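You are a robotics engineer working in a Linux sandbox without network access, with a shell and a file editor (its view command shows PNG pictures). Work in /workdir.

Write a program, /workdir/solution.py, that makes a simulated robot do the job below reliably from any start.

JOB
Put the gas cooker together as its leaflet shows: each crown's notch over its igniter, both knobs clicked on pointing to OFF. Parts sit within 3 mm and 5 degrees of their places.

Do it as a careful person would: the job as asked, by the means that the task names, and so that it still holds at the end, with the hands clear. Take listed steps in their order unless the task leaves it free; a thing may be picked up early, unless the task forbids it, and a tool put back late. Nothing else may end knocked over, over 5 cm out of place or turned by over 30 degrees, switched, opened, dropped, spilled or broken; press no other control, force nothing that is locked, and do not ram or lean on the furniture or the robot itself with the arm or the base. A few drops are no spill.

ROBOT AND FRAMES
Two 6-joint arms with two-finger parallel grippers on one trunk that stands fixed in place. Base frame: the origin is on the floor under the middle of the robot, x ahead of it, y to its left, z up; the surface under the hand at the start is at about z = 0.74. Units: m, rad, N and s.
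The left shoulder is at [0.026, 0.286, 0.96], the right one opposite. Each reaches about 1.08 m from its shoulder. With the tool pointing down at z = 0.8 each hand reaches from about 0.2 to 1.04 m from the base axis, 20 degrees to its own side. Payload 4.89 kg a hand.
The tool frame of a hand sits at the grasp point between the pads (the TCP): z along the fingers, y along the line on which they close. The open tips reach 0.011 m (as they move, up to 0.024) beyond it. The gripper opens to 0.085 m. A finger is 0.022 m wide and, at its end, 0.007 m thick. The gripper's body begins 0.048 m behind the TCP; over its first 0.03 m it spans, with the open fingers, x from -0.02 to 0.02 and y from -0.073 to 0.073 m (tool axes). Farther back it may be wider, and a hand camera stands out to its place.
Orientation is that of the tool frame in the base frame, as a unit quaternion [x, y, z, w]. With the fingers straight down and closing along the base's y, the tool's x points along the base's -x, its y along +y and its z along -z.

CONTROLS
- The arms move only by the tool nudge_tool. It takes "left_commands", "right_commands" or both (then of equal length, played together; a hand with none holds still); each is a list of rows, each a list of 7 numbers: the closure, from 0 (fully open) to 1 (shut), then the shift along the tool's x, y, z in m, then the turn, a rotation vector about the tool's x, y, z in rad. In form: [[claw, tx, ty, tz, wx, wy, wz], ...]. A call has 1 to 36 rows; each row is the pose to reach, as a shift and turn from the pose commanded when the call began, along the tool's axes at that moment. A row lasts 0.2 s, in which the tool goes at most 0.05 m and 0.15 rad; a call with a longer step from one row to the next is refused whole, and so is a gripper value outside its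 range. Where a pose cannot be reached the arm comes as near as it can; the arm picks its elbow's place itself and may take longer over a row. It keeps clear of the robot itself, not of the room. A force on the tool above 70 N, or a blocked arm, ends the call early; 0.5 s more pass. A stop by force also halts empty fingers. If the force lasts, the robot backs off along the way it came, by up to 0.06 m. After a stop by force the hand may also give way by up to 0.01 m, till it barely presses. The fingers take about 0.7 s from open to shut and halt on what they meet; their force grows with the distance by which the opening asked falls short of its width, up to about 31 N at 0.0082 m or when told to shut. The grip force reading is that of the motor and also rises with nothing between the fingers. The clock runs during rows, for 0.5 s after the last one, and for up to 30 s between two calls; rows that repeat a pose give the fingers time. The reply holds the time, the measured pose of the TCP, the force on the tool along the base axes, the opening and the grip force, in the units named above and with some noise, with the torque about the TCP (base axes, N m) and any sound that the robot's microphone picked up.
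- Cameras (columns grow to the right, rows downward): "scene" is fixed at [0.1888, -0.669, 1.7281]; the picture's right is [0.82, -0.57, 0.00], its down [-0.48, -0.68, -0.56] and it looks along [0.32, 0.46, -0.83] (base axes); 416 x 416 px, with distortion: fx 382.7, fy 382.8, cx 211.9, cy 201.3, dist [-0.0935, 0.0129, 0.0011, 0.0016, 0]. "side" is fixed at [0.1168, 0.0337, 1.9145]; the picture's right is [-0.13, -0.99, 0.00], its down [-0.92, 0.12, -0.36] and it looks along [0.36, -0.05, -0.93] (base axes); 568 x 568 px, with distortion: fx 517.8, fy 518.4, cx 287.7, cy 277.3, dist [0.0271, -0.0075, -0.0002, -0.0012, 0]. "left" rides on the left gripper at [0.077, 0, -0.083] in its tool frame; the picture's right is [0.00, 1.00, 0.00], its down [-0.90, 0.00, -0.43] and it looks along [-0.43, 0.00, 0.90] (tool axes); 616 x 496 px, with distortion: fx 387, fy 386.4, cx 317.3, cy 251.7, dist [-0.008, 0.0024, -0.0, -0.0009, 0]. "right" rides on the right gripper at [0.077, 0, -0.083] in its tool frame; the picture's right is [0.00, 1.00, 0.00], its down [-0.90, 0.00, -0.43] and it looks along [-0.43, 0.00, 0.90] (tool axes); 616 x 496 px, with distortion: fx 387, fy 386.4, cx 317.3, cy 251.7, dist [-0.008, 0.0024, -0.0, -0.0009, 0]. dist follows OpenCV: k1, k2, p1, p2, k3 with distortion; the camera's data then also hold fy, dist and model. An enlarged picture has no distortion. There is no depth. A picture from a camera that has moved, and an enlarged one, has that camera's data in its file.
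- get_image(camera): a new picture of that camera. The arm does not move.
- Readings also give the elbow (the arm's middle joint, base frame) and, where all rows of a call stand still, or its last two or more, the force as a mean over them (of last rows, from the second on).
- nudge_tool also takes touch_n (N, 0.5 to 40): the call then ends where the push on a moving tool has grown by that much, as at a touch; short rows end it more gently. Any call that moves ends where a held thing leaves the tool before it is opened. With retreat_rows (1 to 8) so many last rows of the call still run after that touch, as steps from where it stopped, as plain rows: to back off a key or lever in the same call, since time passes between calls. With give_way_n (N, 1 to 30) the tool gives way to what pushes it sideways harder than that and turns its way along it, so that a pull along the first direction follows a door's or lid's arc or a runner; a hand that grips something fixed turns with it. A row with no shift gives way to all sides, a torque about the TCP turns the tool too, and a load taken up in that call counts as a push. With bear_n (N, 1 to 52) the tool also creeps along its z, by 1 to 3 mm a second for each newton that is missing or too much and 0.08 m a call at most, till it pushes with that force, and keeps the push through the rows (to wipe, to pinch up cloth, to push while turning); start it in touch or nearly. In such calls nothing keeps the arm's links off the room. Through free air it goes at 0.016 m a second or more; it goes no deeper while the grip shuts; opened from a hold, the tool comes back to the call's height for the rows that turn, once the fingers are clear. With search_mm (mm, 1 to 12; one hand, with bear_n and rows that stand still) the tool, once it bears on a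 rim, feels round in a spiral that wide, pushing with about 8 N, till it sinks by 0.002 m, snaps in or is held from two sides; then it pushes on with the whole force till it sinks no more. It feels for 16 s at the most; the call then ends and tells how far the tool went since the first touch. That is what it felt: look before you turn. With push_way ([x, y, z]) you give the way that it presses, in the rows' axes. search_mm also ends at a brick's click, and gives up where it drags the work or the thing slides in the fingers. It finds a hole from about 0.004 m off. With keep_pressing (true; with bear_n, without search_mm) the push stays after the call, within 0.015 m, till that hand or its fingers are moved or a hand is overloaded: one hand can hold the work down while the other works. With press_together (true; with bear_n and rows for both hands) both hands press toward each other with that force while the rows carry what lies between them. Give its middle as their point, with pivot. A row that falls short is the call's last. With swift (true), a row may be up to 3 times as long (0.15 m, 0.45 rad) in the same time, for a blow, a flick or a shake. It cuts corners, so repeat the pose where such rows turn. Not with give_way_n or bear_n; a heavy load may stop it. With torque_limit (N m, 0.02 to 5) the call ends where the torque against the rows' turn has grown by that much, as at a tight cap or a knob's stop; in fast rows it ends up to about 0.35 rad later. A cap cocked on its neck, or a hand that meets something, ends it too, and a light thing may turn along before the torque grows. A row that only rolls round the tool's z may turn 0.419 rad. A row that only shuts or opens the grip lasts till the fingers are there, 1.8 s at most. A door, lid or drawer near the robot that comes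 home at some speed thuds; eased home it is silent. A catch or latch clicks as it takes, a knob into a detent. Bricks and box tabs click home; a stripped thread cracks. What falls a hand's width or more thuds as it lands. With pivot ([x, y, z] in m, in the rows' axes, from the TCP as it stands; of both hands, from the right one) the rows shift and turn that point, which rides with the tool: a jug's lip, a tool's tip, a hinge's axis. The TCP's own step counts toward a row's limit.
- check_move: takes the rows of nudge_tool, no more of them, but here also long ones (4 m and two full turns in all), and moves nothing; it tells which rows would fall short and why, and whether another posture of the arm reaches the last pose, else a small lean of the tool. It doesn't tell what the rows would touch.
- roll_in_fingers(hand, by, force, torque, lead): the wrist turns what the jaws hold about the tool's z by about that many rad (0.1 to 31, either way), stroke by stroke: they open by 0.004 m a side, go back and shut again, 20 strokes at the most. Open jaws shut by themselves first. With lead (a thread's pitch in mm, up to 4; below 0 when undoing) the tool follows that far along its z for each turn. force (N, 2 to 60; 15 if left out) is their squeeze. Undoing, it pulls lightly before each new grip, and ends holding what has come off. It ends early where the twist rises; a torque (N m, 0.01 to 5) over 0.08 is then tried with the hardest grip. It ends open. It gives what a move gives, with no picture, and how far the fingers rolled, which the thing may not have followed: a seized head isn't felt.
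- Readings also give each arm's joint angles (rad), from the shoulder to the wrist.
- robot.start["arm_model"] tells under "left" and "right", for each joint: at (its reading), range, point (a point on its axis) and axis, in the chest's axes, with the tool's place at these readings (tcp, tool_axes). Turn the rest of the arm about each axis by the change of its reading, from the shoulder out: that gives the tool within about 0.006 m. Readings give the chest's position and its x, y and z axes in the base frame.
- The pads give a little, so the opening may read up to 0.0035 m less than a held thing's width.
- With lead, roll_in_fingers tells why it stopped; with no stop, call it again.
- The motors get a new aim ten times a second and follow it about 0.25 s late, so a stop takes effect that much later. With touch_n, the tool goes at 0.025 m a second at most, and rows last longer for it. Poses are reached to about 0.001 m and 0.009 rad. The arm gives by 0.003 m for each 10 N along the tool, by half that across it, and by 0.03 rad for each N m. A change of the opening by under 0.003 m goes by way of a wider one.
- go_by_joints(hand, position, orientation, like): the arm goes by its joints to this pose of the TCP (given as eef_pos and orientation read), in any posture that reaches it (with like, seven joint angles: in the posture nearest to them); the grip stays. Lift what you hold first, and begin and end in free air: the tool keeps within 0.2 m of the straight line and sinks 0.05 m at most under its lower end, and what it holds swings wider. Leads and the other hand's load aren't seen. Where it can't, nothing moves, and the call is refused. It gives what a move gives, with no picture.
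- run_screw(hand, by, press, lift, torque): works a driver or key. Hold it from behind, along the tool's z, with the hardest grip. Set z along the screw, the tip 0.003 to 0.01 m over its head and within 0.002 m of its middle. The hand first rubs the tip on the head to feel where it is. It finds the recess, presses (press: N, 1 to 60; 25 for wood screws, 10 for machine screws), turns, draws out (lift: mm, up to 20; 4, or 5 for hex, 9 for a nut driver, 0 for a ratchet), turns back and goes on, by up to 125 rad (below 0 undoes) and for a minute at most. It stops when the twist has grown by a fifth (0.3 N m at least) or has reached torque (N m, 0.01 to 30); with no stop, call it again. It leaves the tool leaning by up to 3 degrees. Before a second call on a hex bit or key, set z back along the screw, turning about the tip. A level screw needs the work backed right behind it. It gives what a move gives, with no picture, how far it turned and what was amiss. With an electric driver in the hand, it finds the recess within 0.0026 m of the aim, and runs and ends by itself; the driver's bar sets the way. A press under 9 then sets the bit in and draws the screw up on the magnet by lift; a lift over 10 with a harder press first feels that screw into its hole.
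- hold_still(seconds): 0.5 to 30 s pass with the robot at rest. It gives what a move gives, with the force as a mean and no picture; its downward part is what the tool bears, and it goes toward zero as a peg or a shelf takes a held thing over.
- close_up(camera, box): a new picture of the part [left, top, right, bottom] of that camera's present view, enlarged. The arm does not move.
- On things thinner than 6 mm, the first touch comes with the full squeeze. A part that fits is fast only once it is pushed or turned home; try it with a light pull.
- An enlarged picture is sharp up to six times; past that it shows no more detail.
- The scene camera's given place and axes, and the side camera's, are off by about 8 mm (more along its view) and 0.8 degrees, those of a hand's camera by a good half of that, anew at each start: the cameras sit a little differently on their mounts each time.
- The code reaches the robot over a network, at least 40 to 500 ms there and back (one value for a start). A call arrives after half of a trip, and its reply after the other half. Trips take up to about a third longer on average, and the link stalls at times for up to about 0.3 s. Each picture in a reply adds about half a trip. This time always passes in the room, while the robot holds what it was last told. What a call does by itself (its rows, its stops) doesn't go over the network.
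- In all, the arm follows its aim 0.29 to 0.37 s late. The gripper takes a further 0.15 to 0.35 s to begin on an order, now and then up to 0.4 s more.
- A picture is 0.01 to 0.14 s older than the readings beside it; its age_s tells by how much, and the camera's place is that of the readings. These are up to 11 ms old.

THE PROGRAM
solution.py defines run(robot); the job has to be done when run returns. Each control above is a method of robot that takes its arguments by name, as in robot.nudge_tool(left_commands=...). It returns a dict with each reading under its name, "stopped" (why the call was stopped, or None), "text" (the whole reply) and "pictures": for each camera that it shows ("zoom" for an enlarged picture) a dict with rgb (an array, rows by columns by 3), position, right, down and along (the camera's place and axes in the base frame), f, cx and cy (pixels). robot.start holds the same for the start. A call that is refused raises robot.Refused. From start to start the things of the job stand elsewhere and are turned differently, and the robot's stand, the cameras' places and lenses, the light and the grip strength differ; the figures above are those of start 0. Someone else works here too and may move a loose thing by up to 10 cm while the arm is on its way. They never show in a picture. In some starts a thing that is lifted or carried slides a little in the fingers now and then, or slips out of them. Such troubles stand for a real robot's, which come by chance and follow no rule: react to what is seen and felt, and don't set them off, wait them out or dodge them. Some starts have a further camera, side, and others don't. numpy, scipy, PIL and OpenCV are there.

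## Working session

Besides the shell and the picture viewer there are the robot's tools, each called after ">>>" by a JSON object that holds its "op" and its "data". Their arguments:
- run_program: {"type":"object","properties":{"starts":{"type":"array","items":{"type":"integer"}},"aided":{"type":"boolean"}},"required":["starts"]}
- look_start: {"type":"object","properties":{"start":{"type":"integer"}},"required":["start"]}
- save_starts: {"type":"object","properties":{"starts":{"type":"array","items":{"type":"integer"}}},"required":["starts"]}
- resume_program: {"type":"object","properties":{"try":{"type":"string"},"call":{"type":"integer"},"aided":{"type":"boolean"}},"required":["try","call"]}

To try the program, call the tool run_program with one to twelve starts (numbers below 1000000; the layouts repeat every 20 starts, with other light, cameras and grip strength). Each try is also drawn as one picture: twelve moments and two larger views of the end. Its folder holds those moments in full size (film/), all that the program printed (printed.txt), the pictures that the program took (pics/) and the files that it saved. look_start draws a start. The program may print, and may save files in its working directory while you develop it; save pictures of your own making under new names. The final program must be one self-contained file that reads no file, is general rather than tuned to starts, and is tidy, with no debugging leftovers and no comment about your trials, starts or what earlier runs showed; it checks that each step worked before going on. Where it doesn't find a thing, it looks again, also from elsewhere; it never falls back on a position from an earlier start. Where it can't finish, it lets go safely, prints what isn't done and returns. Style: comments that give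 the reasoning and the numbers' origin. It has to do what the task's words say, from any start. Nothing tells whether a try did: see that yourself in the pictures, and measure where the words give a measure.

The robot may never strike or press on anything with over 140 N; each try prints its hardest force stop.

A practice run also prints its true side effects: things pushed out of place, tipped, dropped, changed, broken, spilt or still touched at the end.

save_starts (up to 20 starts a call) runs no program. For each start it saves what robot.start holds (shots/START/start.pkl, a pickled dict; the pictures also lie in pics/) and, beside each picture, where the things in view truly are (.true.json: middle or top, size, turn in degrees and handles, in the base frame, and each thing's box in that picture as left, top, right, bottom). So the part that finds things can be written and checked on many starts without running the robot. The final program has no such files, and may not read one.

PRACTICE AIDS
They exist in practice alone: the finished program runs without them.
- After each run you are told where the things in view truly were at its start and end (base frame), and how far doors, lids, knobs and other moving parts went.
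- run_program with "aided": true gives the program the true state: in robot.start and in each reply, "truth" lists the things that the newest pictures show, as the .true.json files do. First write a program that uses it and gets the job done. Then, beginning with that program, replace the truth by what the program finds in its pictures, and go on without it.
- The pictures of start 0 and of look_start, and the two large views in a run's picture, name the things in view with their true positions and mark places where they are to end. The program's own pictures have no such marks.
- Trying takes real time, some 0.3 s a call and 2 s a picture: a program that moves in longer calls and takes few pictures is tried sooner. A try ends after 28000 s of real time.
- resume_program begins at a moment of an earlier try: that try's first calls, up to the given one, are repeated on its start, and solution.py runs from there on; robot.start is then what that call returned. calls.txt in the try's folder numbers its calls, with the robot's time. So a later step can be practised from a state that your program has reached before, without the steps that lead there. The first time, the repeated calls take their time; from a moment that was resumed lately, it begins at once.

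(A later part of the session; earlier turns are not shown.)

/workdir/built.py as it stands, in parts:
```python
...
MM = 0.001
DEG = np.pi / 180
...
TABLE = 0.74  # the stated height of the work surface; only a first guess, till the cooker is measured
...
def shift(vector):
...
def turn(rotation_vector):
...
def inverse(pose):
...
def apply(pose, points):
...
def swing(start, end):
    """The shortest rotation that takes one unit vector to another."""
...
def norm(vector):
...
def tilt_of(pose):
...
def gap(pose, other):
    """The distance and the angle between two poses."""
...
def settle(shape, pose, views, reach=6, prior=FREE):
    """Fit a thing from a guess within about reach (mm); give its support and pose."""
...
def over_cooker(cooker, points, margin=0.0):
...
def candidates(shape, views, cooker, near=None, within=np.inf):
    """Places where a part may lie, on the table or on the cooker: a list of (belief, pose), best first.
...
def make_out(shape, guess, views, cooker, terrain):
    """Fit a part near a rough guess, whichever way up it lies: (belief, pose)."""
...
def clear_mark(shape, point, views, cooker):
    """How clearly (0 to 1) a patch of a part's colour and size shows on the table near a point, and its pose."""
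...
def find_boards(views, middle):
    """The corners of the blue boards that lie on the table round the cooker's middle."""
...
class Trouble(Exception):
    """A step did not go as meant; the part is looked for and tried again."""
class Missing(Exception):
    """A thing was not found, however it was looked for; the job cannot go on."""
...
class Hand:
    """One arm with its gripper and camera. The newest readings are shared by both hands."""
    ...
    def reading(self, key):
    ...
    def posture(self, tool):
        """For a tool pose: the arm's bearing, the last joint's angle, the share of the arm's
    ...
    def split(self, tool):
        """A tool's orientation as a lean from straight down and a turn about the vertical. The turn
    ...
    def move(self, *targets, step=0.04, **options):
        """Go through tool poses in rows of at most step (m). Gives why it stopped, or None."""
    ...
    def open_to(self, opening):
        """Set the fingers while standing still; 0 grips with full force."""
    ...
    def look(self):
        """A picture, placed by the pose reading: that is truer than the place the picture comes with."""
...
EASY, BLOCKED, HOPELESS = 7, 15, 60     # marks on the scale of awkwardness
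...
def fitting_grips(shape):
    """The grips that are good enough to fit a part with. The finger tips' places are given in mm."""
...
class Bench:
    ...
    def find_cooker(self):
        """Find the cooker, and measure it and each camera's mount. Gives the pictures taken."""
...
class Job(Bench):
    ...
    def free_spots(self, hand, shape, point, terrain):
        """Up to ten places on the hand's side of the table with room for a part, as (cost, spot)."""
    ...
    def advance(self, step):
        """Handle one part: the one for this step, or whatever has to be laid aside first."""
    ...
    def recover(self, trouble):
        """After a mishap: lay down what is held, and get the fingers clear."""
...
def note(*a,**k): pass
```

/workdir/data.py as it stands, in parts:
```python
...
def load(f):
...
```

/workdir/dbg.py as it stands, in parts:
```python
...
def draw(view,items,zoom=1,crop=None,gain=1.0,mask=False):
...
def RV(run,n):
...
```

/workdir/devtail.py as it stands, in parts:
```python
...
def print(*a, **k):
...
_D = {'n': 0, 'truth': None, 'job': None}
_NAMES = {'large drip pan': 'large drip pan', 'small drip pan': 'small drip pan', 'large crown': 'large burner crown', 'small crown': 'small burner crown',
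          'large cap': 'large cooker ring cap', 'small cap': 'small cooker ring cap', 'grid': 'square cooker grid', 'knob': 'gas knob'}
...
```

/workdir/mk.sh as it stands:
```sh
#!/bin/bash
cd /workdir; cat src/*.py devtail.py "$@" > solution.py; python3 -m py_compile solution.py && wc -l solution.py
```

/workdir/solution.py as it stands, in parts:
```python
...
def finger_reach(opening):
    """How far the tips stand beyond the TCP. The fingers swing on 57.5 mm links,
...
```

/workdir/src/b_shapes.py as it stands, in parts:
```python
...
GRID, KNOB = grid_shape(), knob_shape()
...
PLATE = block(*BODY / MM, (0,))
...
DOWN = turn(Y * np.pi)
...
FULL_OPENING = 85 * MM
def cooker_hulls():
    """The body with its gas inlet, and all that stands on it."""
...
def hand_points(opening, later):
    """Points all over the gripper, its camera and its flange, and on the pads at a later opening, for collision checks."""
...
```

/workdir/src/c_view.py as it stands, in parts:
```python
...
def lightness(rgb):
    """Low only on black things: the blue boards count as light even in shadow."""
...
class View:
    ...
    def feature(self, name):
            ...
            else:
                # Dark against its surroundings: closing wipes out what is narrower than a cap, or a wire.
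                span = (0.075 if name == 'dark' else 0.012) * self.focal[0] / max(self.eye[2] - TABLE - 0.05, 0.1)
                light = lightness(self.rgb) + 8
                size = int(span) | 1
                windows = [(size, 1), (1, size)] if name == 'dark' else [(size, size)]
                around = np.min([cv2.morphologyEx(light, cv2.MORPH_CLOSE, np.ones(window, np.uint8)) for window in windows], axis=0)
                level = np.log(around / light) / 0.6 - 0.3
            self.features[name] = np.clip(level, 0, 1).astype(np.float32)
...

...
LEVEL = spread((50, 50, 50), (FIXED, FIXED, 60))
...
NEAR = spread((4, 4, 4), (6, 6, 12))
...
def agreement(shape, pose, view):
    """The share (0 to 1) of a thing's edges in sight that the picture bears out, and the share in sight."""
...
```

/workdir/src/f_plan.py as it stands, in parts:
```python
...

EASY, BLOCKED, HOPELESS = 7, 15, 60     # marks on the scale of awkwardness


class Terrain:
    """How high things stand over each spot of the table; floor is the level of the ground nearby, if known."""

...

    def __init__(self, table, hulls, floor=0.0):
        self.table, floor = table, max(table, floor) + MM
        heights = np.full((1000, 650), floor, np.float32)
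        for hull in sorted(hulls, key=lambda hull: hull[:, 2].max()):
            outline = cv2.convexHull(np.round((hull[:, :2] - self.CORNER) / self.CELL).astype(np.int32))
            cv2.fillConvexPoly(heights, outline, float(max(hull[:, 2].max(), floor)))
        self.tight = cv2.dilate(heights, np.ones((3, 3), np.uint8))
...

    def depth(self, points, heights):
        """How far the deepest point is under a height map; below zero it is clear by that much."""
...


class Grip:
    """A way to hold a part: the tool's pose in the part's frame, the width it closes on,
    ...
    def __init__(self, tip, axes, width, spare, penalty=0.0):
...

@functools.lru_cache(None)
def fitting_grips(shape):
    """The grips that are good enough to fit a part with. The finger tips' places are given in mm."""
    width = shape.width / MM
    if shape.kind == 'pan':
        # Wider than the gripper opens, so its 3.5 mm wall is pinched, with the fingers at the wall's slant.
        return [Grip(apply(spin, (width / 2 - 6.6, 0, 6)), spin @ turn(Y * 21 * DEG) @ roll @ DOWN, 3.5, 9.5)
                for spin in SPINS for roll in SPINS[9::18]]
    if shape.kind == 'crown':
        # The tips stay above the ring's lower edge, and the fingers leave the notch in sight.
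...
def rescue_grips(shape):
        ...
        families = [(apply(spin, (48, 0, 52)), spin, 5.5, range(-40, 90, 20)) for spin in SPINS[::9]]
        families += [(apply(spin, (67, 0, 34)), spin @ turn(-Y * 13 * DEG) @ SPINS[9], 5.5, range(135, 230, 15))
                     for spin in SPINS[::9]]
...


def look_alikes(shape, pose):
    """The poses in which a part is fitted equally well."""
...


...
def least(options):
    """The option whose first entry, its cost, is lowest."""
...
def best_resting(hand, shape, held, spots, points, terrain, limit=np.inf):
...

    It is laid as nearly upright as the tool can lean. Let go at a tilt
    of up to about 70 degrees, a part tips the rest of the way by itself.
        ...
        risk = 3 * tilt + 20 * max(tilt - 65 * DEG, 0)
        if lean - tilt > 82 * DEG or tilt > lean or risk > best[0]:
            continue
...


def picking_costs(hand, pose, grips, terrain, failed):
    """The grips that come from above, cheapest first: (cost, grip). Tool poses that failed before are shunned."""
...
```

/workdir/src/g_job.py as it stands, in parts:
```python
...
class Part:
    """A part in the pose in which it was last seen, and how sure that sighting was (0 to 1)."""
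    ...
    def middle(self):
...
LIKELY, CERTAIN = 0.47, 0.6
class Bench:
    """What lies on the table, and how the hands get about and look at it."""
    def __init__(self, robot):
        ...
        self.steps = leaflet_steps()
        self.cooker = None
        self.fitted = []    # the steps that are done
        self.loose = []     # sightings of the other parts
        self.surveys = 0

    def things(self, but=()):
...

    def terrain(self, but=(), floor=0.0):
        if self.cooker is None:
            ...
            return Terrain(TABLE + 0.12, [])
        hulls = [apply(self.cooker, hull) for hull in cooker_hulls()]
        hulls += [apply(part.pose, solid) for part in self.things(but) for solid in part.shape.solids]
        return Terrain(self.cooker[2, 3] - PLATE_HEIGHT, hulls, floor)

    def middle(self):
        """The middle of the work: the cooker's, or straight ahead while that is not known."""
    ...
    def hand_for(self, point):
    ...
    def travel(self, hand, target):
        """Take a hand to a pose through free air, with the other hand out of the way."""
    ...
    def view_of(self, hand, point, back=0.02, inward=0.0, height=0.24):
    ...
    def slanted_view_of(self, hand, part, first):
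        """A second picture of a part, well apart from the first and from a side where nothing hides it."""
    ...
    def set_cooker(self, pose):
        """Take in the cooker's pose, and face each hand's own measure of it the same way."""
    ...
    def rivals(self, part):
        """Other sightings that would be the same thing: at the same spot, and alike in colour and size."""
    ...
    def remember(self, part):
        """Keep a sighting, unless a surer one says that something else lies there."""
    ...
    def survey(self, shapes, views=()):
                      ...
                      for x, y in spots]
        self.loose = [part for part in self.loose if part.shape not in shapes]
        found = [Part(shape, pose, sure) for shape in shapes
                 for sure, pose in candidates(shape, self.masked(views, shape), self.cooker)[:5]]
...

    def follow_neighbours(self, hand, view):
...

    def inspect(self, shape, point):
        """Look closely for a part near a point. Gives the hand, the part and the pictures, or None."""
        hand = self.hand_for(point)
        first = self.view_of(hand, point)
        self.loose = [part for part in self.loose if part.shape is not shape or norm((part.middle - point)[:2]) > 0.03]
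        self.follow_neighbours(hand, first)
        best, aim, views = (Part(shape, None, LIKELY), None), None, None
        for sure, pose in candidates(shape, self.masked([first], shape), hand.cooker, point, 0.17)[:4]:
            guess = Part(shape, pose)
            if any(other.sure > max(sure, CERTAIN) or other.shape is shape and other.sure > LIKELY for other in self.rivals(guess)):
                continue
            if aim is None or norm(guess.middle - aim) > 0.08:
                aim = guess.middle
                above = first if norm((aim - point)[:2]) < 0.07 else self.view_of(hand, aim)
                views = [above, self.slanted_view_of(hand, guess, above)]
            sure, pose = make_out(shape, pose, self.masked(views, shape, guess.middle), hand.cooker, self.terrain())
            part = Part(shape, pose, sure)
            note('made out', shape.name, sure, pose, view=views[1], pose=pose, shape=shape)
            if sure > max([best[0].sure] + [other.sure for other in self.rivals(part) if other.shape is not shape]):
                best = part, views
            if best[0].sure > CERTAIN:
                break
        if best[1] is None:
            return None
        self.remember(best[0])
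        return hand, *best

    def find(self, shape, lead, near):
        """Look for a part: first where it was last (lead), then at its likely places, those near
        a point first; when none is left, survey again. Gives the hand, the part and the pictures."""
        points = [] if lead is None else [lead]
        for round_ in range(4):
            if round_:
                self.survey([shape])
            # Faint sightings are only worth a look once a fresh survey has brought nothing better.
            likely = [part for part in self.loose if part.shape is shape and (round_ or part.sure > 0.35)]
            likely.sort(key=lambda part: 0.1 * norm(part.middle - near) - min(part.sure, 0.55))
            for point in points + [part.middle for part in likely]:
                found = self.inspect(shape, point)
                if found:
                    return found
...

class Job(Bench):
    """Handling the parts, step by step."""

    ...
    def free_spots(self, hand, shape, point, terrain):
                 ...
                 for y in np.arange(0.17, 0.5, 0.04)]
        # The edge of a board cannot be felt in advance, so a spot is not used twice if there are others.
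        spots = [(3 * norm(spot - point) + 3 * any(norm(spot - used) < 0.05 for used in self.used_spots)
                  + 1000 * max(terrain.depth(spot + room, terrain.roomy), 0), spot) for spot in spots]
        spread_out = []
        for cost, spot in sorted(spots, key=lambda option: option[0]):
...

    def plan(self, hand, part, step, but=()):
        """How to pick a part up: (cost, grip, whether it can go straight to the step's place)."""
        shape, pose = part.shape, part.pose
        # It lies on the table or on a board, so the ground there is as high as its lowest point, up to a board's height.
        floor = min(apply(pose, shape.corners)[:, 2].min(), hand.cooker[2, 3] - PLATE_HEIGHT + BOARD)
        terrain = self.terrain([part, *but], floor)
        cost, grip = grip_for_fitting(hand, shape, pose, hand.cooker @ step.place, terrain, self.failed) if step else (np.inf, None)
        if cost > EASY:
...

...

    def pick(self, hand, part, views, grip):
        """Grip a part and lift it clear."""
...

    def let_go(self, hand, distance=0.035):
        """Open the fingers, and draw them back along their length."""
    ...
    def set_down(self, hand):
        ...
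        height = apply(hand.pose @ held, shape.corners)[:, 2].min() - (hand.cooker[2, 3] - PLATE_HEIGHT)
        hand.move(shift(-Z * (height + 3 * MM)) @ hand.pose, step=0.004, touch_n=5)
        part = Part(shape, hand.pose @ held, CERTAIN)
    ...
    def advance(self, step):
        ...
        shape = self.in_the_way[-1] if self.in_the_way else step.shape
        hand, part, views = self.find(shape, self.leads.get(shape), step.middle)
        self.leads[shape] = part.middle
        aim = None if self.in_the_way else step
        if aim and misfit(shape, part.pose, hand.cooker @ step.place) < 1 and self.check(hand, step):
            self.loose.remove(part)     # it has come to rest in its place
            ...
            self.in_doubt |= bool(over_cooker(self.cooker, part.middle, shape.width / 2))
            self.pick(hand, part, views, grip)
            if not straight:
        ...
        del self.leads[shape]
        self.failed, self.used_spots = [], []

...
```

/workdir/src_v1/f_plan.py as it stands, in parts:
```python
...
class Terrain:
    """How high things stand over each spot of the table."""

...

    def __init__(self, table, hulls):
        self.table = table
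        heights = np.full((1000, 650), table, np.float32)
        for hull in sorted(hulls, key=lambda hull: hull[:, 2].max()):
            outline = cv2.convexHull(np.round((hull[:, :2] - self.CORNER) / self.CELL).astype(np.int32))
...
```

```bash
cd /workdir && cat > ed.py <<'E'
def sub(p, old, new):
    p='/workdir/'+p if p[0]!='/' else p
    s=open(p).read(); assert s.count(old)==1,(p,old,s.count(old)); open(p,'w').write(s.replace(old,new))
def between(p, a, b, new):
    p='/workdir/'+p; s=open(p).read(); i=s.index(a); j=s.index(b,i); open(p,'w').write(s[:i]+new+s[j:])
E
python3 - <<'E'
from ed import *
c='src/c_view.py'; f='src/f_plan.py'; g='src/g_job.py'
between(c,"                # Dark against its surroundings","                level = np.log(around / light)",'''                # Dark against its surroundings: closing wipes out what is narrower than a cap, or a wire.
                # A patch has to be narrow both ways, which the strip of shade along the cooker is not.
                span = int((0.075 if name == 'dark' else 0.012) * self.focal[0] / max(self.eye[2] - TABLE - 0.05, 0.1)) | 1
                windows = [(span, 1), (1, span)] if name == 'dark' else [(span, span)]
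                light = lightness(self.rgb) + 8
                around = np.min([cv2.morphologyEx(light, cv2.MORPH_CLOSE, np.ones(window, np.uint8)) for window in windows], axis=0)
''')
sub(f,'''"""How high things stand over each spot of the table; floor is the level of the ground nearby, if known."""''','''"""How high things stand over each spot of the table."""''')
sub(f,'''    def __init__(self, table, hulls, floor=0.0):
        self.table, floor = table, max(table, floor) + MM
        heights = np.full((1000, 650), floor, np.float32)
''','''    def __init__(self, table, hulls):
        self.table = table
        heights = np.full((1000, 650), table + MM, np.float32)
''')
sub(f,"float(max(hull[:, 2].max(), floor)))","float(max(hull[:, 2].max(), table + MM)))")
sub(f,"5.5, range(135, 230, 15))","5.5, (123, 135, 155, 180, 205, 225, 237))")
sub(f,'''def look_alikes(shape, pose):''','''@functools.lru_cache(None)
def groping_grips(shape):
    """Wide open grips for a small part whose place is known only roughly. The part is taken
    to stand 10 mm under the table, so that it is carried high enough however it hangs."""
    return [Grip(apply(spin, (aside, 0, 15 + rise)), spin @ turn(Y * lean * DEG) @ DOWN, shape.width / MM, 85, rise / 2 + abs(aside) / 4)
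            for spin in SPINS for lean in range(-24, 25, 12) for aside in (-6, 0, 6) for rise in (0, 4, 8)]


def look_alikes(shape, pose):''')
between(f,'''    It is laid as nearly upright''',"        if lean - tilt > 82",'''    It is laid as nearly upright as the tool can lean, and tips the rest of the way by itself.
    """
    righting = swing(inverse(held)[:3, 2], -Z)
    lean, best = norm(righting), (limit, None)
    for tilt in np.array([0, 15, 30, 40, 45, 50, 55, 62, 68, 75, 85]) * DEG:
        risk = 3 * tilt + 20 * max(tilt - (TOPPLE[shape.kind] - 15) * DEG, 0)
''')
sub(f,"# marks on the scale of awkwardness\n","""# marks on the scale of awkwardness
# The tilt (degrees) at which a part's centre of mass passes over its lowest edge, so that it no longer rights itself.
TOPPLE = {'pan': 95, 'crown': 80, 'cap': 85, 'grid': 64, 'knob': 61}
""")
sub(g,"        self.cooker = None\n        self.fitted","        self.cooker = None\n        self.boards = []\n        self.fitted")
sub(g,"def terrain(self, but=(), floor=0.0):","def terrain(self, but=()):")
sub(g,"hulls = [apply(self.cooker, hull) for hull in cooker_hulls()]","hulls = [apply(self.cooker, hull) for hull in cooker_hulls()] + self.boards")
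sub(g,"PLATE_HEIGHT, hulls, floor)","PLATE_HEIGHT, hulls)")
sub(g,'''        self.loose = [part for part in self.loose if part.shape not in shapes]
''','''        self.boards = self.boards or find_boards(views, middle)
        self.loose = [part for part in self.loose if part.shape not in shapes]
''')
between(g,"        shape, pose = part.shape, part.pose\n","        cost, grip = grip_for_fitting","        shape, pose, terrain = part.shape, part.pose, self.terrain([part, *but])\n")
between(g,"    def inspect(self","class Job(Bench)",'''    def inspect(self, shape, point):
        """Look closely for a part near a point. Gives its likeliest sighting and the pictures, or None."""
        hand = self.hand_for(point)
        first = self.view_of(hand, point)
        self.loose = [part for part in self.loose if part.shape is not shape or norm((part.middle - point)[:2]) > 0.03]
        self.follow_neighbours(hand, first)
        sightings, aim, views = [], None, None
        for sure, pose in candidates(shape, self.masked([first], shape), hand.cooker, point, 0.17)[:4]:
            guess = Part(shape, pose)
            if any(other.sure > max(sure, CERTAIN) or other.shape is shape and other.sure > LIKELY for other in self.rivals(guess)):
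                continue
            if aim is None or norm(guess.middle - aim) > 0.08:
                aim = guess.middle
                above = first if norm((aim - point)[:2]) < 0.07 else self.view_of(hand, aim)
                views = [above, self.slanted_view_of(hand, guess, above)]
            masked = self.masked(views, shape, guess.middle)
            sure, pose = make_out(shape, pose, masked, hand.cooker, self.terrain())
            note('made out', shape.name, sure, pose, view=views[1], pose=pose, shape=shape)
            if sure <= LIKELY and shape.width < FULL_OPENING:
                # In deep shade a part's edges may not show, though a patch of its colour does.
                sure, pose = clear_mark(shape, guess.middle, masked, hand.cooker)
                note('mark', shape.name, sure, pose)
                sure = LIKELY * sure * (sure > 0.6)
            elif sure <= LIKELY:
                continue
            part = Part(shape, pose, sure)
            if sure and all(other.sure < max(sure, LIKELY) for other in self.rivals(part) if other.shape is not shape):
                sightings.append((part, hand, views))
                if sure > CERTAIN:
                    break
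        return max(sightings, key=lambda sighting: sighting[0].sure, default=None)

    def find(self, shape, lead, near):
        """Look for a part: first where it was last (lead), then at its likely places, those near
        a point first; when none is left, survey again. Gives the part, the hand and the pictures."""
        points, sightings = [] if lead is None else [lead], []
        for round_ in range(4):
            if round_:
                self.survey([shape])
            # Faint sightings are only worth a look once a fresh survey has brought nothing better.
            likely = [part for part in self.loose if part.shape is shape and (round_ or part.sure > 0.35)]
            likely.sort(key=lambda part: 0.1 * norm(part.middle - near) - min(part.sure, 0.55))
            for point in points + [part.middle for part in likely]:
                sightings += filter(None, [self.inspect(shape, point)])
                if sightings and sightings[-1][0].sure > LIKELY:
                    self.remember(sightings[-1][0])
                    return sightings[-1]
            # A mere patch will do after a survey, and after more of them each time it has been tried.
            if sightings and round_ > self.patches_tried:
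                self.patches_tried += 1
                return max(sightings, key=lambda sighting: sighting[0].sure)
            points = []
        raise Missing(f'the {shape.name} was not found')


''')
sub(g,"        self.surveys = 0\n","        self.surveys = self.patches_tried = 0\n")
between(g,"        # The edge of a board cannot be felt","        spread_out = []",'''        # Best near, wholly on a board or off it, and not where it has been laid to no avail before.
        spots = [(3 * norm(spot - point) + 3 * any(norm(spot - used) < 0.05 for used in self.used_spots)
                  + 300 * np.ptp(np.minimum(terrain.depth(spot + 0.6 * room[:, None], terrain.tight), 0))
                  + 1000 * max(terrain.depth(spot + room, terrain.roomy), 0), spot) for spot in spots]
''')
between(g,"    def pick(self","    def let_go(self",'''    def pick(self, hand, part, grip, views=None):
        """Grip a part and lift it clear. Without views, its pose and width are only rough guesses."""
        shape, pose, slack = part.shape, part.pose, 4 * MM if views else 20 * MM
        hand.closure = 1 - grip.opening / FULL_OPENING
        self.failed.append(pose @ grip.tool)
        self.travel(hand, pose @ grip.tool @ shift(-Z * 0.045))
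        if views:
            # It may have been moved meanwhile: a last look from just above.
            views = self.masked(views + [hand.look()], shape, part.middle)
            pose = settle(shape, pose, views, 3, LEVEL if shape.kind == 'cap' and tilt_of(pose) < 0.1 * DEG else NEAR)[1]
            match, share = agreement(shape, pose, views[-1])
            note('closer', shape.name, match, share, pose)
            if share > 0.25 and match < 0.45 * part.sure:
                raise Trouble(f'the {shape.name} is no longer where it was seen')
        target = pose @ grip.tool
        if not hand.move(target, step=0.005, touch_n=6) and gap(hand.pose, target)[0] > 2 * MM:
            hand.move(target, step=0.005, touch_n=6)
        note('down', (inverse(target) @ hand.pose)[:3, 3], gap(hand.pose, target)[1] / DEG, self.hands[0].readings['stopped'], hand.reading('wrist_force'))
        if np.any(np.greater(gap(hand.pose, target), (3 * MM, 4 * DEG))):
            raise Trouble(f'the fingers did not get down to the {shape.name}')
        hand.open_to(0)
        note('gripped', hand.opening, grip.width, (inverse(target) @ hand.pose)[:3, 3])
        if not max(grip.width - slack if views else 0, 1.5 * MM) < hand.opening < grip.width + slack:
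            raise Trouble(f'the fingers did not close on the {shape.name} as expected')
        self.failed.pop()
        self.loose = [other for other in self.loose if other is not part]
        # The pads have drawn the part to their middle and turned it to lie along them.
        slip = (inverse(hand.pose) @ target)[:3, 3] * [1, 0, 1]
        hand.load, self.grip = (shape, shift(slip) @ inverse(grip.tool)), grip
        hand.move(shift(Z * 0.025) @ hand.pose, step=0.015)

    def fish_out(self, hand, part):
        """Take a part that cannot be made out well with wide open fingers, and lay it in the open."""
        terrain = self.terrain([part])
        part.pose = shift([*part.middle[:2], terrain.table - 10 * MM])
        cost, grip = least(picking_costs(hand, part.pose, groping_grips(part.shape), terrain, self.failed))
        note('grope', part.shape.name, cost, part.pose @ grip.tool)
        if cost > HOPELESS:
            raise Trouble(f'the fingers cannot get at the {part.shape.name}')
        self.pick(hand, part, grip)
        self.lay_down(hand)

''')
sub(g,"(height + 3 * MM)) @ hand.pose, step=0.004, touch_n=5)","(height + 25 * MM)) @ hand.pose, step=0.004, touch_n=5)")
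sub(g,"hand, part, views = self.find(","part, hand, views = self.find(")
sub(g,'''        aim = None if self.in_the_way else step
''','''        # A part on the table that is not certain may lie otherwise than it seems, if two grips have failed.
        misread = part.sure < CERTAIN and len(self.failed) % 3 == 2 and not over_cooker(self.cooker, part.middle)
        if part.sure <= LIKELY or misread and shape.width < FULL_OPENING:
            return self.fish_out(hand, part)
        aim = None if self.in_the_way else step
''')
sub(g,"self.pick(hand, part, views, grip)","self.pick(hand, part, grip, views)")
sub(g,"self.failed, self.used_spots = [], []","self.failed, self.used_spots, self.patches_tried = [], [], 0")
E
cat > mkres.py <<'E'
# mkres.py RUN VIEW_NO "fitted idx list" "lead or None" [extra files]  -> dev_resume.py
import sys,base64
from dbg import *
run,n=sys.argv[1],int(sys.argv[2]); st={}
for k in range(n,-1,-1):
    p=load(f'/workdir/runs/{run}/v{k:03d}.pkl')
    st.setdefault(p['hand'],(p['mount'].tolist(),p['cooker'].tolist() if p['cooker'] is not None else None))
    if len(st)==2: break
open('dev_resume.py','w').write(f'''

_ST={st!r}
def _resume_cooker(self):
    for h in self.hands:
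        h.mount, h.cooker = map(np.array, _ST[h.name])
    self.set_cooker(self.hands[1].cooker)
    self.fitted = [self.steps[k] for k in {list(eval(sys.argv[3]))}]
    lead = {sys.argv[4]}
    if lead: self.leads[self.undone()[0].shape] = np.array(lead)
    return []
Bench.find_cooker = _resume_cooker
_Hinit = Hand.__init__
def _resume_hand(self, robot, readings, name):
    if 'arm_model' not in robot.start:
        robot.start['arm_model'] = _ARM
    _Hinit(self, robot, readings, name)
Hand.__init__ = _resume_hand
_ARM={pickle.load(open('shots/0/start.pkl','rb'))['arm_model']!r}
_stop_at={sys.argv[5] if len(sys.argv)>5 else 99}
_adv = Job.advance
def _resume_adv(self, step):
    _D['adv'] = _D.get('adv', 0) + 1
    if _D['adv'] > _stop_at: raise Missing('enough')
    return _adv(self, step)
Job.advance = _resume_adv
''')
E
cat > dev_film.py <<'E'


def _snap(hand, tag):
    rep = hand.robot.get_image(camera='scene')
    p = rep['pictures']['scene']
    ax = np.array([p[k] for k in ('right', 'down', 'along')]); q = ax @ (hand.pose[:3, 3] - p['position'])
    u, v = q[:2] / q[2] * p['f'] + (p['cx'], p['cy']); h = 0.15 / q[2] * p['f']
    z = hand.robot.close_up(camera='scene', box=[int(max(u - h, 0)), int(max(v - h, 0)), int(min(u + h, 415)), int(min(v + h, 415))])
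    _D['calls'] += 2; _D['snap'] = _D.get('snap', 0) + 1
    cv2.imwrite('snap%02d.png' % _D['snap'], np.asarray(z['pictures']['zoom']['rgb'])[:, :, ::-1])
    hand.look()
    note('SNAP', _D['snap'], tag, [(t['centre'], t['tilt']) for t in z.get('truth') or [] if 'grid' in t['name'] or 'knob' in t['name']])
_lg = Job.let_go
def _film_let_go(self, hand, distance=0.035):
    if distance < 0.04: return _lg(self, hand, distance)
    _snap(hand, 'down')
    hand.load = None
    hand.open_to(self.grip.opening)
    _snap(hand, 'open')
    for k in range(2):
        hand.move(hand.pose @ shift(-Z * distance / 2), step=0.015)
        _snap(hand, 'back')
    hand.closure = 0.0
Job.let_go = _film_let_go
E
python3 mkres.py 016_start102 97 "range(7)" "[0.623,-0.488,0.77]" 1 && ./mk.sh dev_resume.py dev_film.py; grep -c "board" runs/015_start15/printed.txt; python3 - <<'E'
from dbg import *
vs=[RV('015_start15',n) for n in range(16)]
print({(tuple(t['centre']),tuple(t['size'])) for v in vs for t in v.p['truth'] or [] if 'board' in t['name']})
cv2.imwrite('v/p1.png',np.hstack([draw(vs[n],[],zoom=.6) for n in (10,11,13,14)]))
E
```

```text
1986 solution.py
0
{((0.561, 0.364, 0.744), (0.26, 0.33, 0.008)), ((0.554, -0.302, 0.744), (0.26, 0.33, 0.008))}
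```

>>> {"op": "resume_program", "data": {"try": "016_start102", "call": 336, "aided": true}}

```text
start 102: the program ran to its end; ended at 822 s after 35 calls; force stops 0; side effects: none; picture: runs/017_start102/film.png
truly, at the start (base frame, m): cooker body middle [0.653, -0.036, 0.788], turned 5.0 degrees; large drip pan middle [0.508, -0.463, 0.756], turned 150.0 degrees; large burner crown middle [0.743, -0.365, 0.76], turned -99.0 degrees; large cooker ring cap middle [0.639, -0.317, 0.756], turned -90.0 degrees; square cooker grid middle [0.768, -0.515, 0.772], turned 72.0 degrees; small drip pan middle [0.608, 0.399, 0.755], turned -74.0 degrees; small burner crown middle [0.519, 0.2, 0.76], turned -64.0 degrees; small cooker ring cap middle [0.603, 0.205, 0.756], turned -13.0 degrees; square cooker grid middle [0.819, 0.318, 0.772], turned 94.0 degrees; gas knob middle [0.596, -0.231, 0.754], turned 146.0 degrees; gas knob middle [0.697, 0.275, 0.762], turned -100.0 degrees; parts board middle [0.654, -0.402, 0.744], turned -90.0 degrees; parts board middle [0.654, 0.262, 0.744], turned -90.0 degrees
truly, at the end (base frame, m): cooker body middle [0.653, -0.036, 0.788], turned 5.0 degrees; large drip pan middle [0.559, -0.02, 0.81], turned -176.0 degrees; large burner crown middle [0.519, -0.012, 0.83], turned -73.0 degrees; large cooker ring cap middle [0.631, -0.394, 0.756], turned -89.0 degrees; square cooker grid middle [0.743, -0.003, 0.83], turned 95.0 degrees; small drip pan middle [0.743, -0.004, 0.81], turned -98.0 degrees; small burner crown middle [0.743, -0.004, 0.826], turned -85.0 degrees; small cooker ring cap middle [0.603, 0.208, 0.756], turned -13.0 degrees; square cooker grid middle [0.558, -0.02, 0.831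], turned 95.0 degrees; gas knob middle [0.596, -0.425, 0.762], turned 134.0 degrees; gas knob middle [0.697, 0.275, 0.762], turned -100.0 degrees; parts board middle [0.654, -0.402, 0.744], turned -90.0 degrees; parts board middle [0.654, 0.262, 0.744], turned -90.0 degrees
Stopped: enough.
Not done: knob of the large burner, knob of the small burner.
```

```bash
cd /workdir && cat > dev_flip.py <<'E'


# ---- scenario: upset parts, then only recover them ----
def _upset(self, hand, shape, mode, rng):
    start = apply(hand.pose @ hand.load[1], shape.middle)
    terrain, tool = self.terrain(), hand.pose
    mid = self.middle()
    if mode == 'flip':
        at = self.free_spots(hand, GRID if shape.width < 0.07 else shape, mid + [0, 0.33 * hand.side, 0], terrain)[0][1].copy()
        at[0] = np.clip(at[0], mid[0] - 0.02, mid[0] + 0.06)
        tool = turn(Z * hand.side * -60 * DEG) @ turn(-Y * rng.uniform(112, 125) * DEG) @ turn(Z * np.pi) @ DOWN
    else:
        half = np.abs(apply(self.cooker, PLATE)[:, 1] - mid[1]).mean()
        at = mid + [rng.uniform(-0.09, 0.09), hand.side * (half + rng.uniform(0.0, 0.3 * shape.width + 0.008)), 0]
    part = tool @ hand.load[1]
    part[:3, 3] += at - apply(part, shape.middle)
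    tool = part @ inverse(hand.load[1])
    pts = np.vstack([apply(part, shape.corners), apply(tool, hand_points(0.085, 0.085))])
    if mode == 'flip':
        pts = np.vstack([pts, hand.posture(tool)[3] - 0.07 * Z])
    tool = shift(Z * (terrain.depth(pts, terrain.roomy) + rng.uniform(0.012, 0.03))) @ tool
    if mode == 'flip':
        self.travel(hand, shift([*at[:2], 1.1]) @ DOWN)
        hand.move(shift(Z * (1.1 - tool[2, 3])) @ tool, step=0.02)
        hand.move(tool)
    else:
        self.travel(hand, tool)
    hand.load = None
    hand.open_to(0.085)
    if mode == 'flip':
        hand.move(shift(Z * max(1.1 - hand.pose[2, 3], 0)) @ hand.pose)
        hand.move(shift([*at[:2], 1.1]) @ DOWN, step=0.02)
    hand.closure = 0.0
    self.leads[shape] = np.array([*at[:2], self.cooker[2, 3] - 0.03])
    return at


def _truth_of(self, hand, shape, at):
    v = self.view_of(self.hand_for(at), np.array([*at[:2], 0.77]), height=0.3)
    ts = [t for t in v.truth or [] if t['name'] == _NAMES[shape.name]]
    return min(ts, key=lambda t: norm(t['centre'] - at)) if ts else None


def _scenario(self):
    rng = np.random.default_rng(int(self.robot.start['pictures']['left']['rgb'].mean() * 1e4))
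    self.survey({step.shape for step in self.steps}, self.find_cooker())
    names = {s.shape.name: s for s in self.steps}
    for name, mode in PLAN(rng):
        step = names[name]; shape = step.shape
        try:
            for _ in range(3):
                part, hand, views = self.find(shape, self.leads.get(shape), step.middle)
                cost, grip = least(picking_costs(hand, part.pose, fitting_grips(shape), self.terrain([part]), []))
                if cost < BLOCKED: break
                self.in_the_way = [shape]; self.advance(step)
            else:
                continue
            self.pick(hand, part, grip, views)
            at = _upset(self, hand, shape, mode, rng)
        except Trouble as trouble:
            self.recover(trouble); continue
        except Missing:
            continue
        t = _truth_of(self, hand, shape, at)
        story = [t and t['tilt']]; first = _D['n']
        note('UPSET', name, mode, t and t['centre'], t and t['tilt'])
        self.failed, self.used_spots, self.patches_tried = [], [], 0
        try:
            for k in range(7):
                self.in_the_way = self.in_the_way or [shape]
                try:
                    self.advance(step)
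                except Trouble as trouble:
                    story.append(str(trouble).split()[-4][:5] + '!')
                    self.recover(trouble); continue
                if self.in_the_way:
                    story.append('room'); continue
                t = _truth_of(self, hand, shape, self.leads[shape])
                story.append(t and t['tilt'])
                if t and t['tilt'] < 30: break
        except Missing:
            story.append('MISSING')
        self.in_the_way = []
        print('RESULT', name, mode, 'p%d' % first, story, file=_LOG, flush=True)
Job.assemble = _scenario
_recover0 = Job.recover
def _quiet_recover(self, trouble):
    global _print
    keep, _print = _print, lambda *a, **k: keep(*a, **k) if 'file' in k else None
    try: _recover0(self, trouble)
    finally: _print = keep
Job.recover = _quiet_recover
E
cat > dev_plan.py <<'E'
def PLAN(rng):
    return [('grid', 'flip'), ('knob', 'gap'), ('small cap', 'gap'), ('knob', 'flip'), ('large cap', 'gap'), (rng.choice(['large crown', 'small crown']), 'flip'), (rng.choice(['large drip pan', 'small drip pan']), 'flip')]
E
./mk.sh dev_flip.py dev_plan.py dev_film.py
```

```text
2054 solution.py
```

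>>> {"op": "run_program", "data": {"starts": [120,124,129,132], "aided": true}}

```text
start 120: the program crashed; ended at 0 s after 0 calls; force stops 0; side effects: none; picture: runs/018_start120/film.png
truly, at the start (base frame, m): cooker body middle [0.504, -0.07, 0.788], turned -90.0 degrees; large drip pan middle [0.413, -0.48, 0.756], turned -57.0 degrees; large burner crown middle [0.501, -0.349, 0.76], turned 137.0 degrees; large cooker ring cap middle [0.595, -0.349, 0.756], turned -21.0 degrees; square cooker grid middle [0.645, -0.504, 0.772], turned 78.0 degrees; small drip pan middle [0.382, 0.323, 0.756], turned -170.0 degrees; small burner crown middle [0.519, 0.18, 0.76], turned -26.0 degrees; small cooker ring cap middle [0.691, 0.207, 0.756], turned 80.0 degrees; square cooker grid middle [0.643, 0.394, 0.772], turned 156.0 degrees; gas knob middle [0.677, 0.039, 0.754], turned -94.0 degrees; gas knob middle [0.392, 0.201, 0.762], turned -20.0 degrees; parts board middle [0.503, -0.421, 0.744], turned -93.0 degrees; parts board middle [0.528, 0.276, 0.744], turned -88.0 degrees; gas cooker leaflet middle [0.833, -0.062, 0.873], turned -87.0 degrees
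truly, at the end (base frame, m): cooker body middle [0.504, -0.07, 0.788], turned -90.0 degrees; large drip pan middle [0.413, -0.48, 0.756], turned -57.0 degrees; large burner crown middle [0.501, -0.349, 0.76], turned 137.0 degrees; large cooker ring cap middle [0.595, -0.349, 0.756], turned -21.0 degrees; square cooker grid middle [0.645, -0.504, 0.772], turned 78.0 degrees; small drip pan middle [0.382, 0.323, 0.756], turned -170.0 degrees; small burner crown middle [0.519, 0.18, 0.76], turned -26.0 degrees; small cooker ring cap middle [0.691, 0.207, 0.756], turned 80.0 degrees; square cooker grid middle [0.643, 0.394, 0.772], turned 156.0 degrees; gas knob middle [0.677, 0.039, 0.754], turned -94.0 degrees; gas knob middle [0.392, 0.201, 0.762], turned -20.0 degrees; parts board middle [0.503, -0.421, 0.744], turned -93.0 degrees; parts board middle [0.528, 0.276, 0.744], turned -88.0 degrees; gas cooker leaflet middle [0.833, -0.062, 0.873], turned -87.0 degrees
Traceback (most recent call last):
  File "solution.py", line 1858, in run
    Job(robot).run()
    ~~~~~~~~~~~~~~^^
  File "solution.py", line 1845, in run
    self.assemble()
    ~~~~~~~~~~~~~^^
  File "solution.py", line 1981, in _scenario
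    rng = np.random.default_rng(int(self.robot.start['pictures']['left']['rgb'].mean() * 1e4))
                                    ^^^^^^^^^^
AttributeError: 'Job' object has no attribute 'robot'

start 124: the program crashed; ended at 0 s after 0 calls; force stops 0; side effects: none; picture: runs/018_start124/film.png
truly, at the start (base frame, m): cooker body middle [0.604, -0.07, 0.788], turned -90.0 degrees; large drip pan middle [0.49, -0.495, 0.756], turned -170.0 degrees; large burner crown middle [0.702, -0.394, 0.76], turned -10.0 degrees; large cooker ring cap middle [0.554, -0.379, 0.756], turned -83.0 degrees; square cooker grid middle [0.649, -0.531, 0.772], turned 1.0 degrees; small drip pan middle [0.506, 0.371, 0.756], turned -79.0 degrees; small burner crown middle [0.435, 0.22, 0.76], turned 11.0 degrees; small cooker ring cap middle [0.624, 0.219, 0.756], turned -75.0 degrees; square cooker grid middle [0.733, 0.365, 0.772], turned -36.0 degrees; gas knob middle [0.48, -0.377, 0.762], turned 2.0 degrees; gas knob middle [0.738, 0.184, 0.762], turned 168.0 degrees; parts board middle [0.604, -0.402, 0.744], turned -90.0 degrees; parts board middle [0.598, 0.278, 0.744], turned -95.0 degrees
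truly, at the end (base frame, m): cooker body middle [0.604, -0.07, 0.788], turned -90.0 degrees; large drip pan middle [0.49, -0.495, 0.756], turned -170.0 degrees; large burner crown middle [0.702, -0.394, 0.76], turned -10.0 degrees; large cooker ring cap middle [0.554, -0.379, 0.756], turned -83.0 degrees; square cooker grid middle [0.649, -0.531, 0.772], turned 1.0 degrees; small drip pan middle [0.506, 0.371, 0.756], turned -79.0 degrees; small burner crown middle [0.435, 0.22, 0.76], turned 11.0 degrees; small cooker ring cap middle [0.624, 0.219, 0.756], turned -75.0 degrees; square cooker grid middle [0.733, 0.365, 0.772], turned -36.0 degrees; gas knob middle [0.48, -0.377, 0.762], turned 2.0 degrees; gas knob middle [0.738, 0.184, 0.762], turned 168.0 degrees; parts board middle [0.604, -0.402, 0.744], turned -90.0 degrees; parts board middle [0.598, 0.278, 0.744], turned -95.0 degrees
Traceback (most recent call last):
  File "solution.py", line 1858, in run
    Job(robot).run()
    ~~~~~~~~~~~~~~^^
  File "solution.py", line 1845, in run
    self.assemble()
    ~~~~~~~~~~~~~^^
  File "solution.py", line 1981, in _scenario
    rng = np.random.default_rng(int(self.robot.start['pictures']['left']['rgb'].mean() * 1e4))
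                                    ^^^^^^^^^^
AttributeError: 'Job' object has no attribute 'robot'

start 129: the program crashed; ended at 0 s after 0 calls; force stops 0; side effects: none; picture: runs/018_start129/film.png
truly, at the start (base frame, m): cooker body middle [0.604, 0.03, 0.788], turned -90.0 degrees; large drip pan middle [0.513, -0.421, 0.756], turned 125.0 degrees; large burner crown middle [0.454, -0.259, 0.76], turned -25.0 degrees; large cooker ring cap middle [0.592, -0.254, 0.756], turned 22.0 degrees; square cooker grid middle [0.722, -0.398, 0.772], turned -158.0 degrees; small drip pan middle [0.472, 0.399, 0.756], turned 167.0 degrees; small burner crown middle [0.428, 0.262, 0.755], turned 4.0 degrees; small cooker ring cap middle [0.632, 0.319, 0.756], turned -128.0 degrees; square cooker grid middle [0.735, 0.48, 0.772], turned -178.0 degrees; gas knob middle [0.782, -0.225, 0.754], turned 26.0 degrees; gas knob middle [0.779, 0.275, 0.759], turned 65.0 degrees; parts board middle [0.604, 0.362, 0.744], turned -90.0 degrees; parts board middle [0.604, -0.33, 0.744], turned -84.0 degrees; gas cooker leaflet middle [0.929, 0.028, 0.873], turned -92.0 degrees
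truly, at the end (base frame, m): cooker body middle [0.604, 0.03, 0.788], turned -90.0 degrees; large drip pan middle [0.513, -0.421, 0.756], turned 125.0 degrees; large burner crown middle [0.454, -0.259, 0.76], turned -25.0 degrees; large cooker ring cap middle [0.592, -0.254, 0.756], turned 22.0 degrees; square cooker grid middle [0.722, -0.398, 0.772], turned -158.0 degrees; small drip pan middle [0.472, 0.399, 0.756], turned 167.0 degrees; small burner crown middle [0.428, 0.262, 0.755], turned 4.0 degrees; small cooker ring cap middle [0.632, 0.319, 0.756], turned -128.0 degrees; square cooker grid middle [0.735, 0.48, 0.772], turned -178.0 degrees; gas knob middle [0.782, -0.225, 0.754], turned 26.0 degrees; gas knob middle [0.779, 0.275, 0.759], turned 65.0 degrees; parts board middle [0.604, 0.362, 0.744], turned -90.0 degrees; parts board middle [0.604, -0.33, 0.744], turned -84.0 degrees; gas cooker leaflet middle [0.929, 0.028, 0.873], turned -92.0 degrees
Traceback (most recent call last):
  File "solution.py", line 1858, in run
    Job(robot).run()
    ~~~~~~~~~~~~~~^^
  File "solution.py", line 1845, in run
    self.assemble()
    ~~~~~~~~~~~~~^^
  File "solution.py", line 1981, in _scenario
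    rng = np.random.default_rng(int(self.robot.start['pictures']['left']['rgb'].mean() * 1e4))
                                    ^^^^^^^^^^
AttributeError: 'Job' object has no attribute 'robot'

start 132: the program crashed; ended at 0 s after 0 calls; force stops 0; side effects: none; picture: runs/018_start132/film.png
truly, at the start (base frame, m): cooker body middle [0.654, -0.07, 0.788], turned -90.0 degrees; large drip pan middle [0.595, -0.504, 0.756], turned 27.0 degrees; large burner crown middle [0.49, -0.329, 0.76], turned -60.0 degrees; large cooker ring cap middle [0.639, -0.317, 0.756], turned -90.0 degrees; square cooker grid middle [0.782, -0.495, 0.772], turned -10.0 degrees; small drip pan middle [0.535, 0.383, 0.756], turned -162.0 degrees; small burner crown middle [0.84, 0.118, 0.752], turned -27.0 degrees; small cooker ring cap middle [0.639, 0.177, 0.756], turned -90.0 degrees; square cooker grid middle [0.752, 0.387, 0.772], turned 64.0 degrees; gas knob middle [0.831, -0.099, 0.754], turned 134.0 degrees; gas knob middle [0.72, 0.182, 0.762], turned -51.0 degrees; parts board middle [0.654, 0.262, 0.744], turned -90.0 degrees; parts board middle [0.654, -0.402, 0.744], turned -90.0 degrees
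truly, at the end (base frame, m): cooker body middle [0.654, -0.07, 0.788], turned -90.0 degrees; large drip pan middle [0.595, -0.504, 0.756], turned 27.0 degrees; large burner crown middle [0.49, -0.329, 0.76], turned -60.0 degrees; large cooker ring cap middle [0.639, -0.317, 0.756], turned -90.0 degrees; square cooker grid middle [0.782, -0.495, 0.772], turned -10.0 degrees; small drip pan middle [0.535, 0.383, 0.756], turned -162.0 degrees; small burner crown middle [0.84, 0.118, 0.752], turned -27.0 degrees; small cooker ring cap middle [0.639, 0.177, 0.756], turned -90.0 degrees; square cooker grid middle [0.752, 0.387, 0.772], turned 64.0 degrees; gas knob middle [0.831, -0.099, 0.754], turned 134.0 degrees; gas knob middle [0.72, 0.182, 0.762], turned -51.0 degrees; parts board middle [0.654, 0.262, 0.744], turned -90.0 degrees; parts board middle [0.654, -0.402, 0.744], turned -90.0 degrees
Traceback (most recent call last):
  File "solution.py", line 1858, in run
    Job(robot).run()
    ~~~~~~~~~~~~~~^^
  File "solution.py", line 1845, in run
    self.assemble()
    ~~~~~~~~~~~~~^^
  File "solution.py", line 1981, in _scenario
    rng = np.random.default_rng(int(self.robot.start['pictures']['left']['rgb'].mean() * 1e4))
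                                    ^^^^^^^^^^
AttributeError: 'Job' object has no attribute 'robot'
```

```bash
cd /workdir && sed -i "s/int(self.robot.start\['pictures'\]/int(self.hands[0].robot.start['pictures']/" dev_flip.py && ./mk.sh dev_flip.py dev_plan.py dev_film.py && python3 -m pyflakes solution.py 2>&1 | head; cat > t22.py <<'E'
from t19 import *
for run,ns,name,c,nfit in (('016_start100',(79,80),'knob',[0.395,0.137,0.765],8),('016_start104',(53,54),'small cap',[0.586,0.131,0.752],5)):
    s=SHAPES[name]; j=mk(run,ns[0],nfit); c=np.array(c)
    vs=[RV(run,n) for n in range(16)]; j.boards=find_boards(vs,j.middle())
    vs=j.masked([RV(run,n) for n in ns],s,c); sc,p=clear_mark(s,c,vs,j.cooker); print(sc,p[:3,3]-c)
    h=j.hand_for(c); T=j.terrain(); pose=shift([*p[:2,3],T.table-.01]); t0=time.time()
    for cost,g in picking_costs(h,pose,groping_grips(s),T,[])[:3]:
        t=pose@g.tool; print(round(cost,1),apply(t,Z*finger_reach(g.width))-c,t[:3,2],t[:3,1])
    print(time.time()-t0,[(round(a,1),np.round(b*1000).tolist()) for a,b in j.free_spots(h,s,c,T)[:4]])
E
python3 t22.py
```

```text
2054 solution.py
python3.13: No module named pyflakes
0.5434768 [ 0.0019 -0.0074 -0.0203]
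5.6 [ 0.0019 -0.0014 -0.0163] [-0. -0. -1.] [ 1. -0.  0.]
5.9 [ 0.0019 -0.0014 -0.0163] [ 0.  0. -1.] [-1.  0.  0.]
7.6 [ 0.0019 -0.0014 -0.0123] [-0. -0. -1.] [ 1. -0.  0.]
0.8982188701629639 [(np.float64(0.1), [404.0, 180.0, 748.0]), (np.float64(0.3), [484.0, 180.0, 748.0]), (np.float64(0.4), [404.0, 260.0, 748.0]), (np.float64(0.5), [484.0, 260.0, 748.0])]
0.7343335 [-0.0013  0.0053 -0.0071]
4.2 [-0.0013  0.0053 -0.0031] [-0. -0. -1.] [ 1. -0.  0.]
5.3 [-0.0013  0.0113 -0.0031] [-0. -0. -1.] [ 1. -0.  0.]
6.2 [-0.0013  0.0053  0.0009] [-0. -0. -1.] [ 1. -0.  0.]
0.882000207901001 [(np.float64(0.1), [587.0, 180.0, 748.0]), (np.float64(0.3), [507.0, 180.0, 748.0]), (np.float64(0.3), [667.0, 180.0, 748.0]), (np.float64(0.4), [587.0, 260.0, 748.0])]
```

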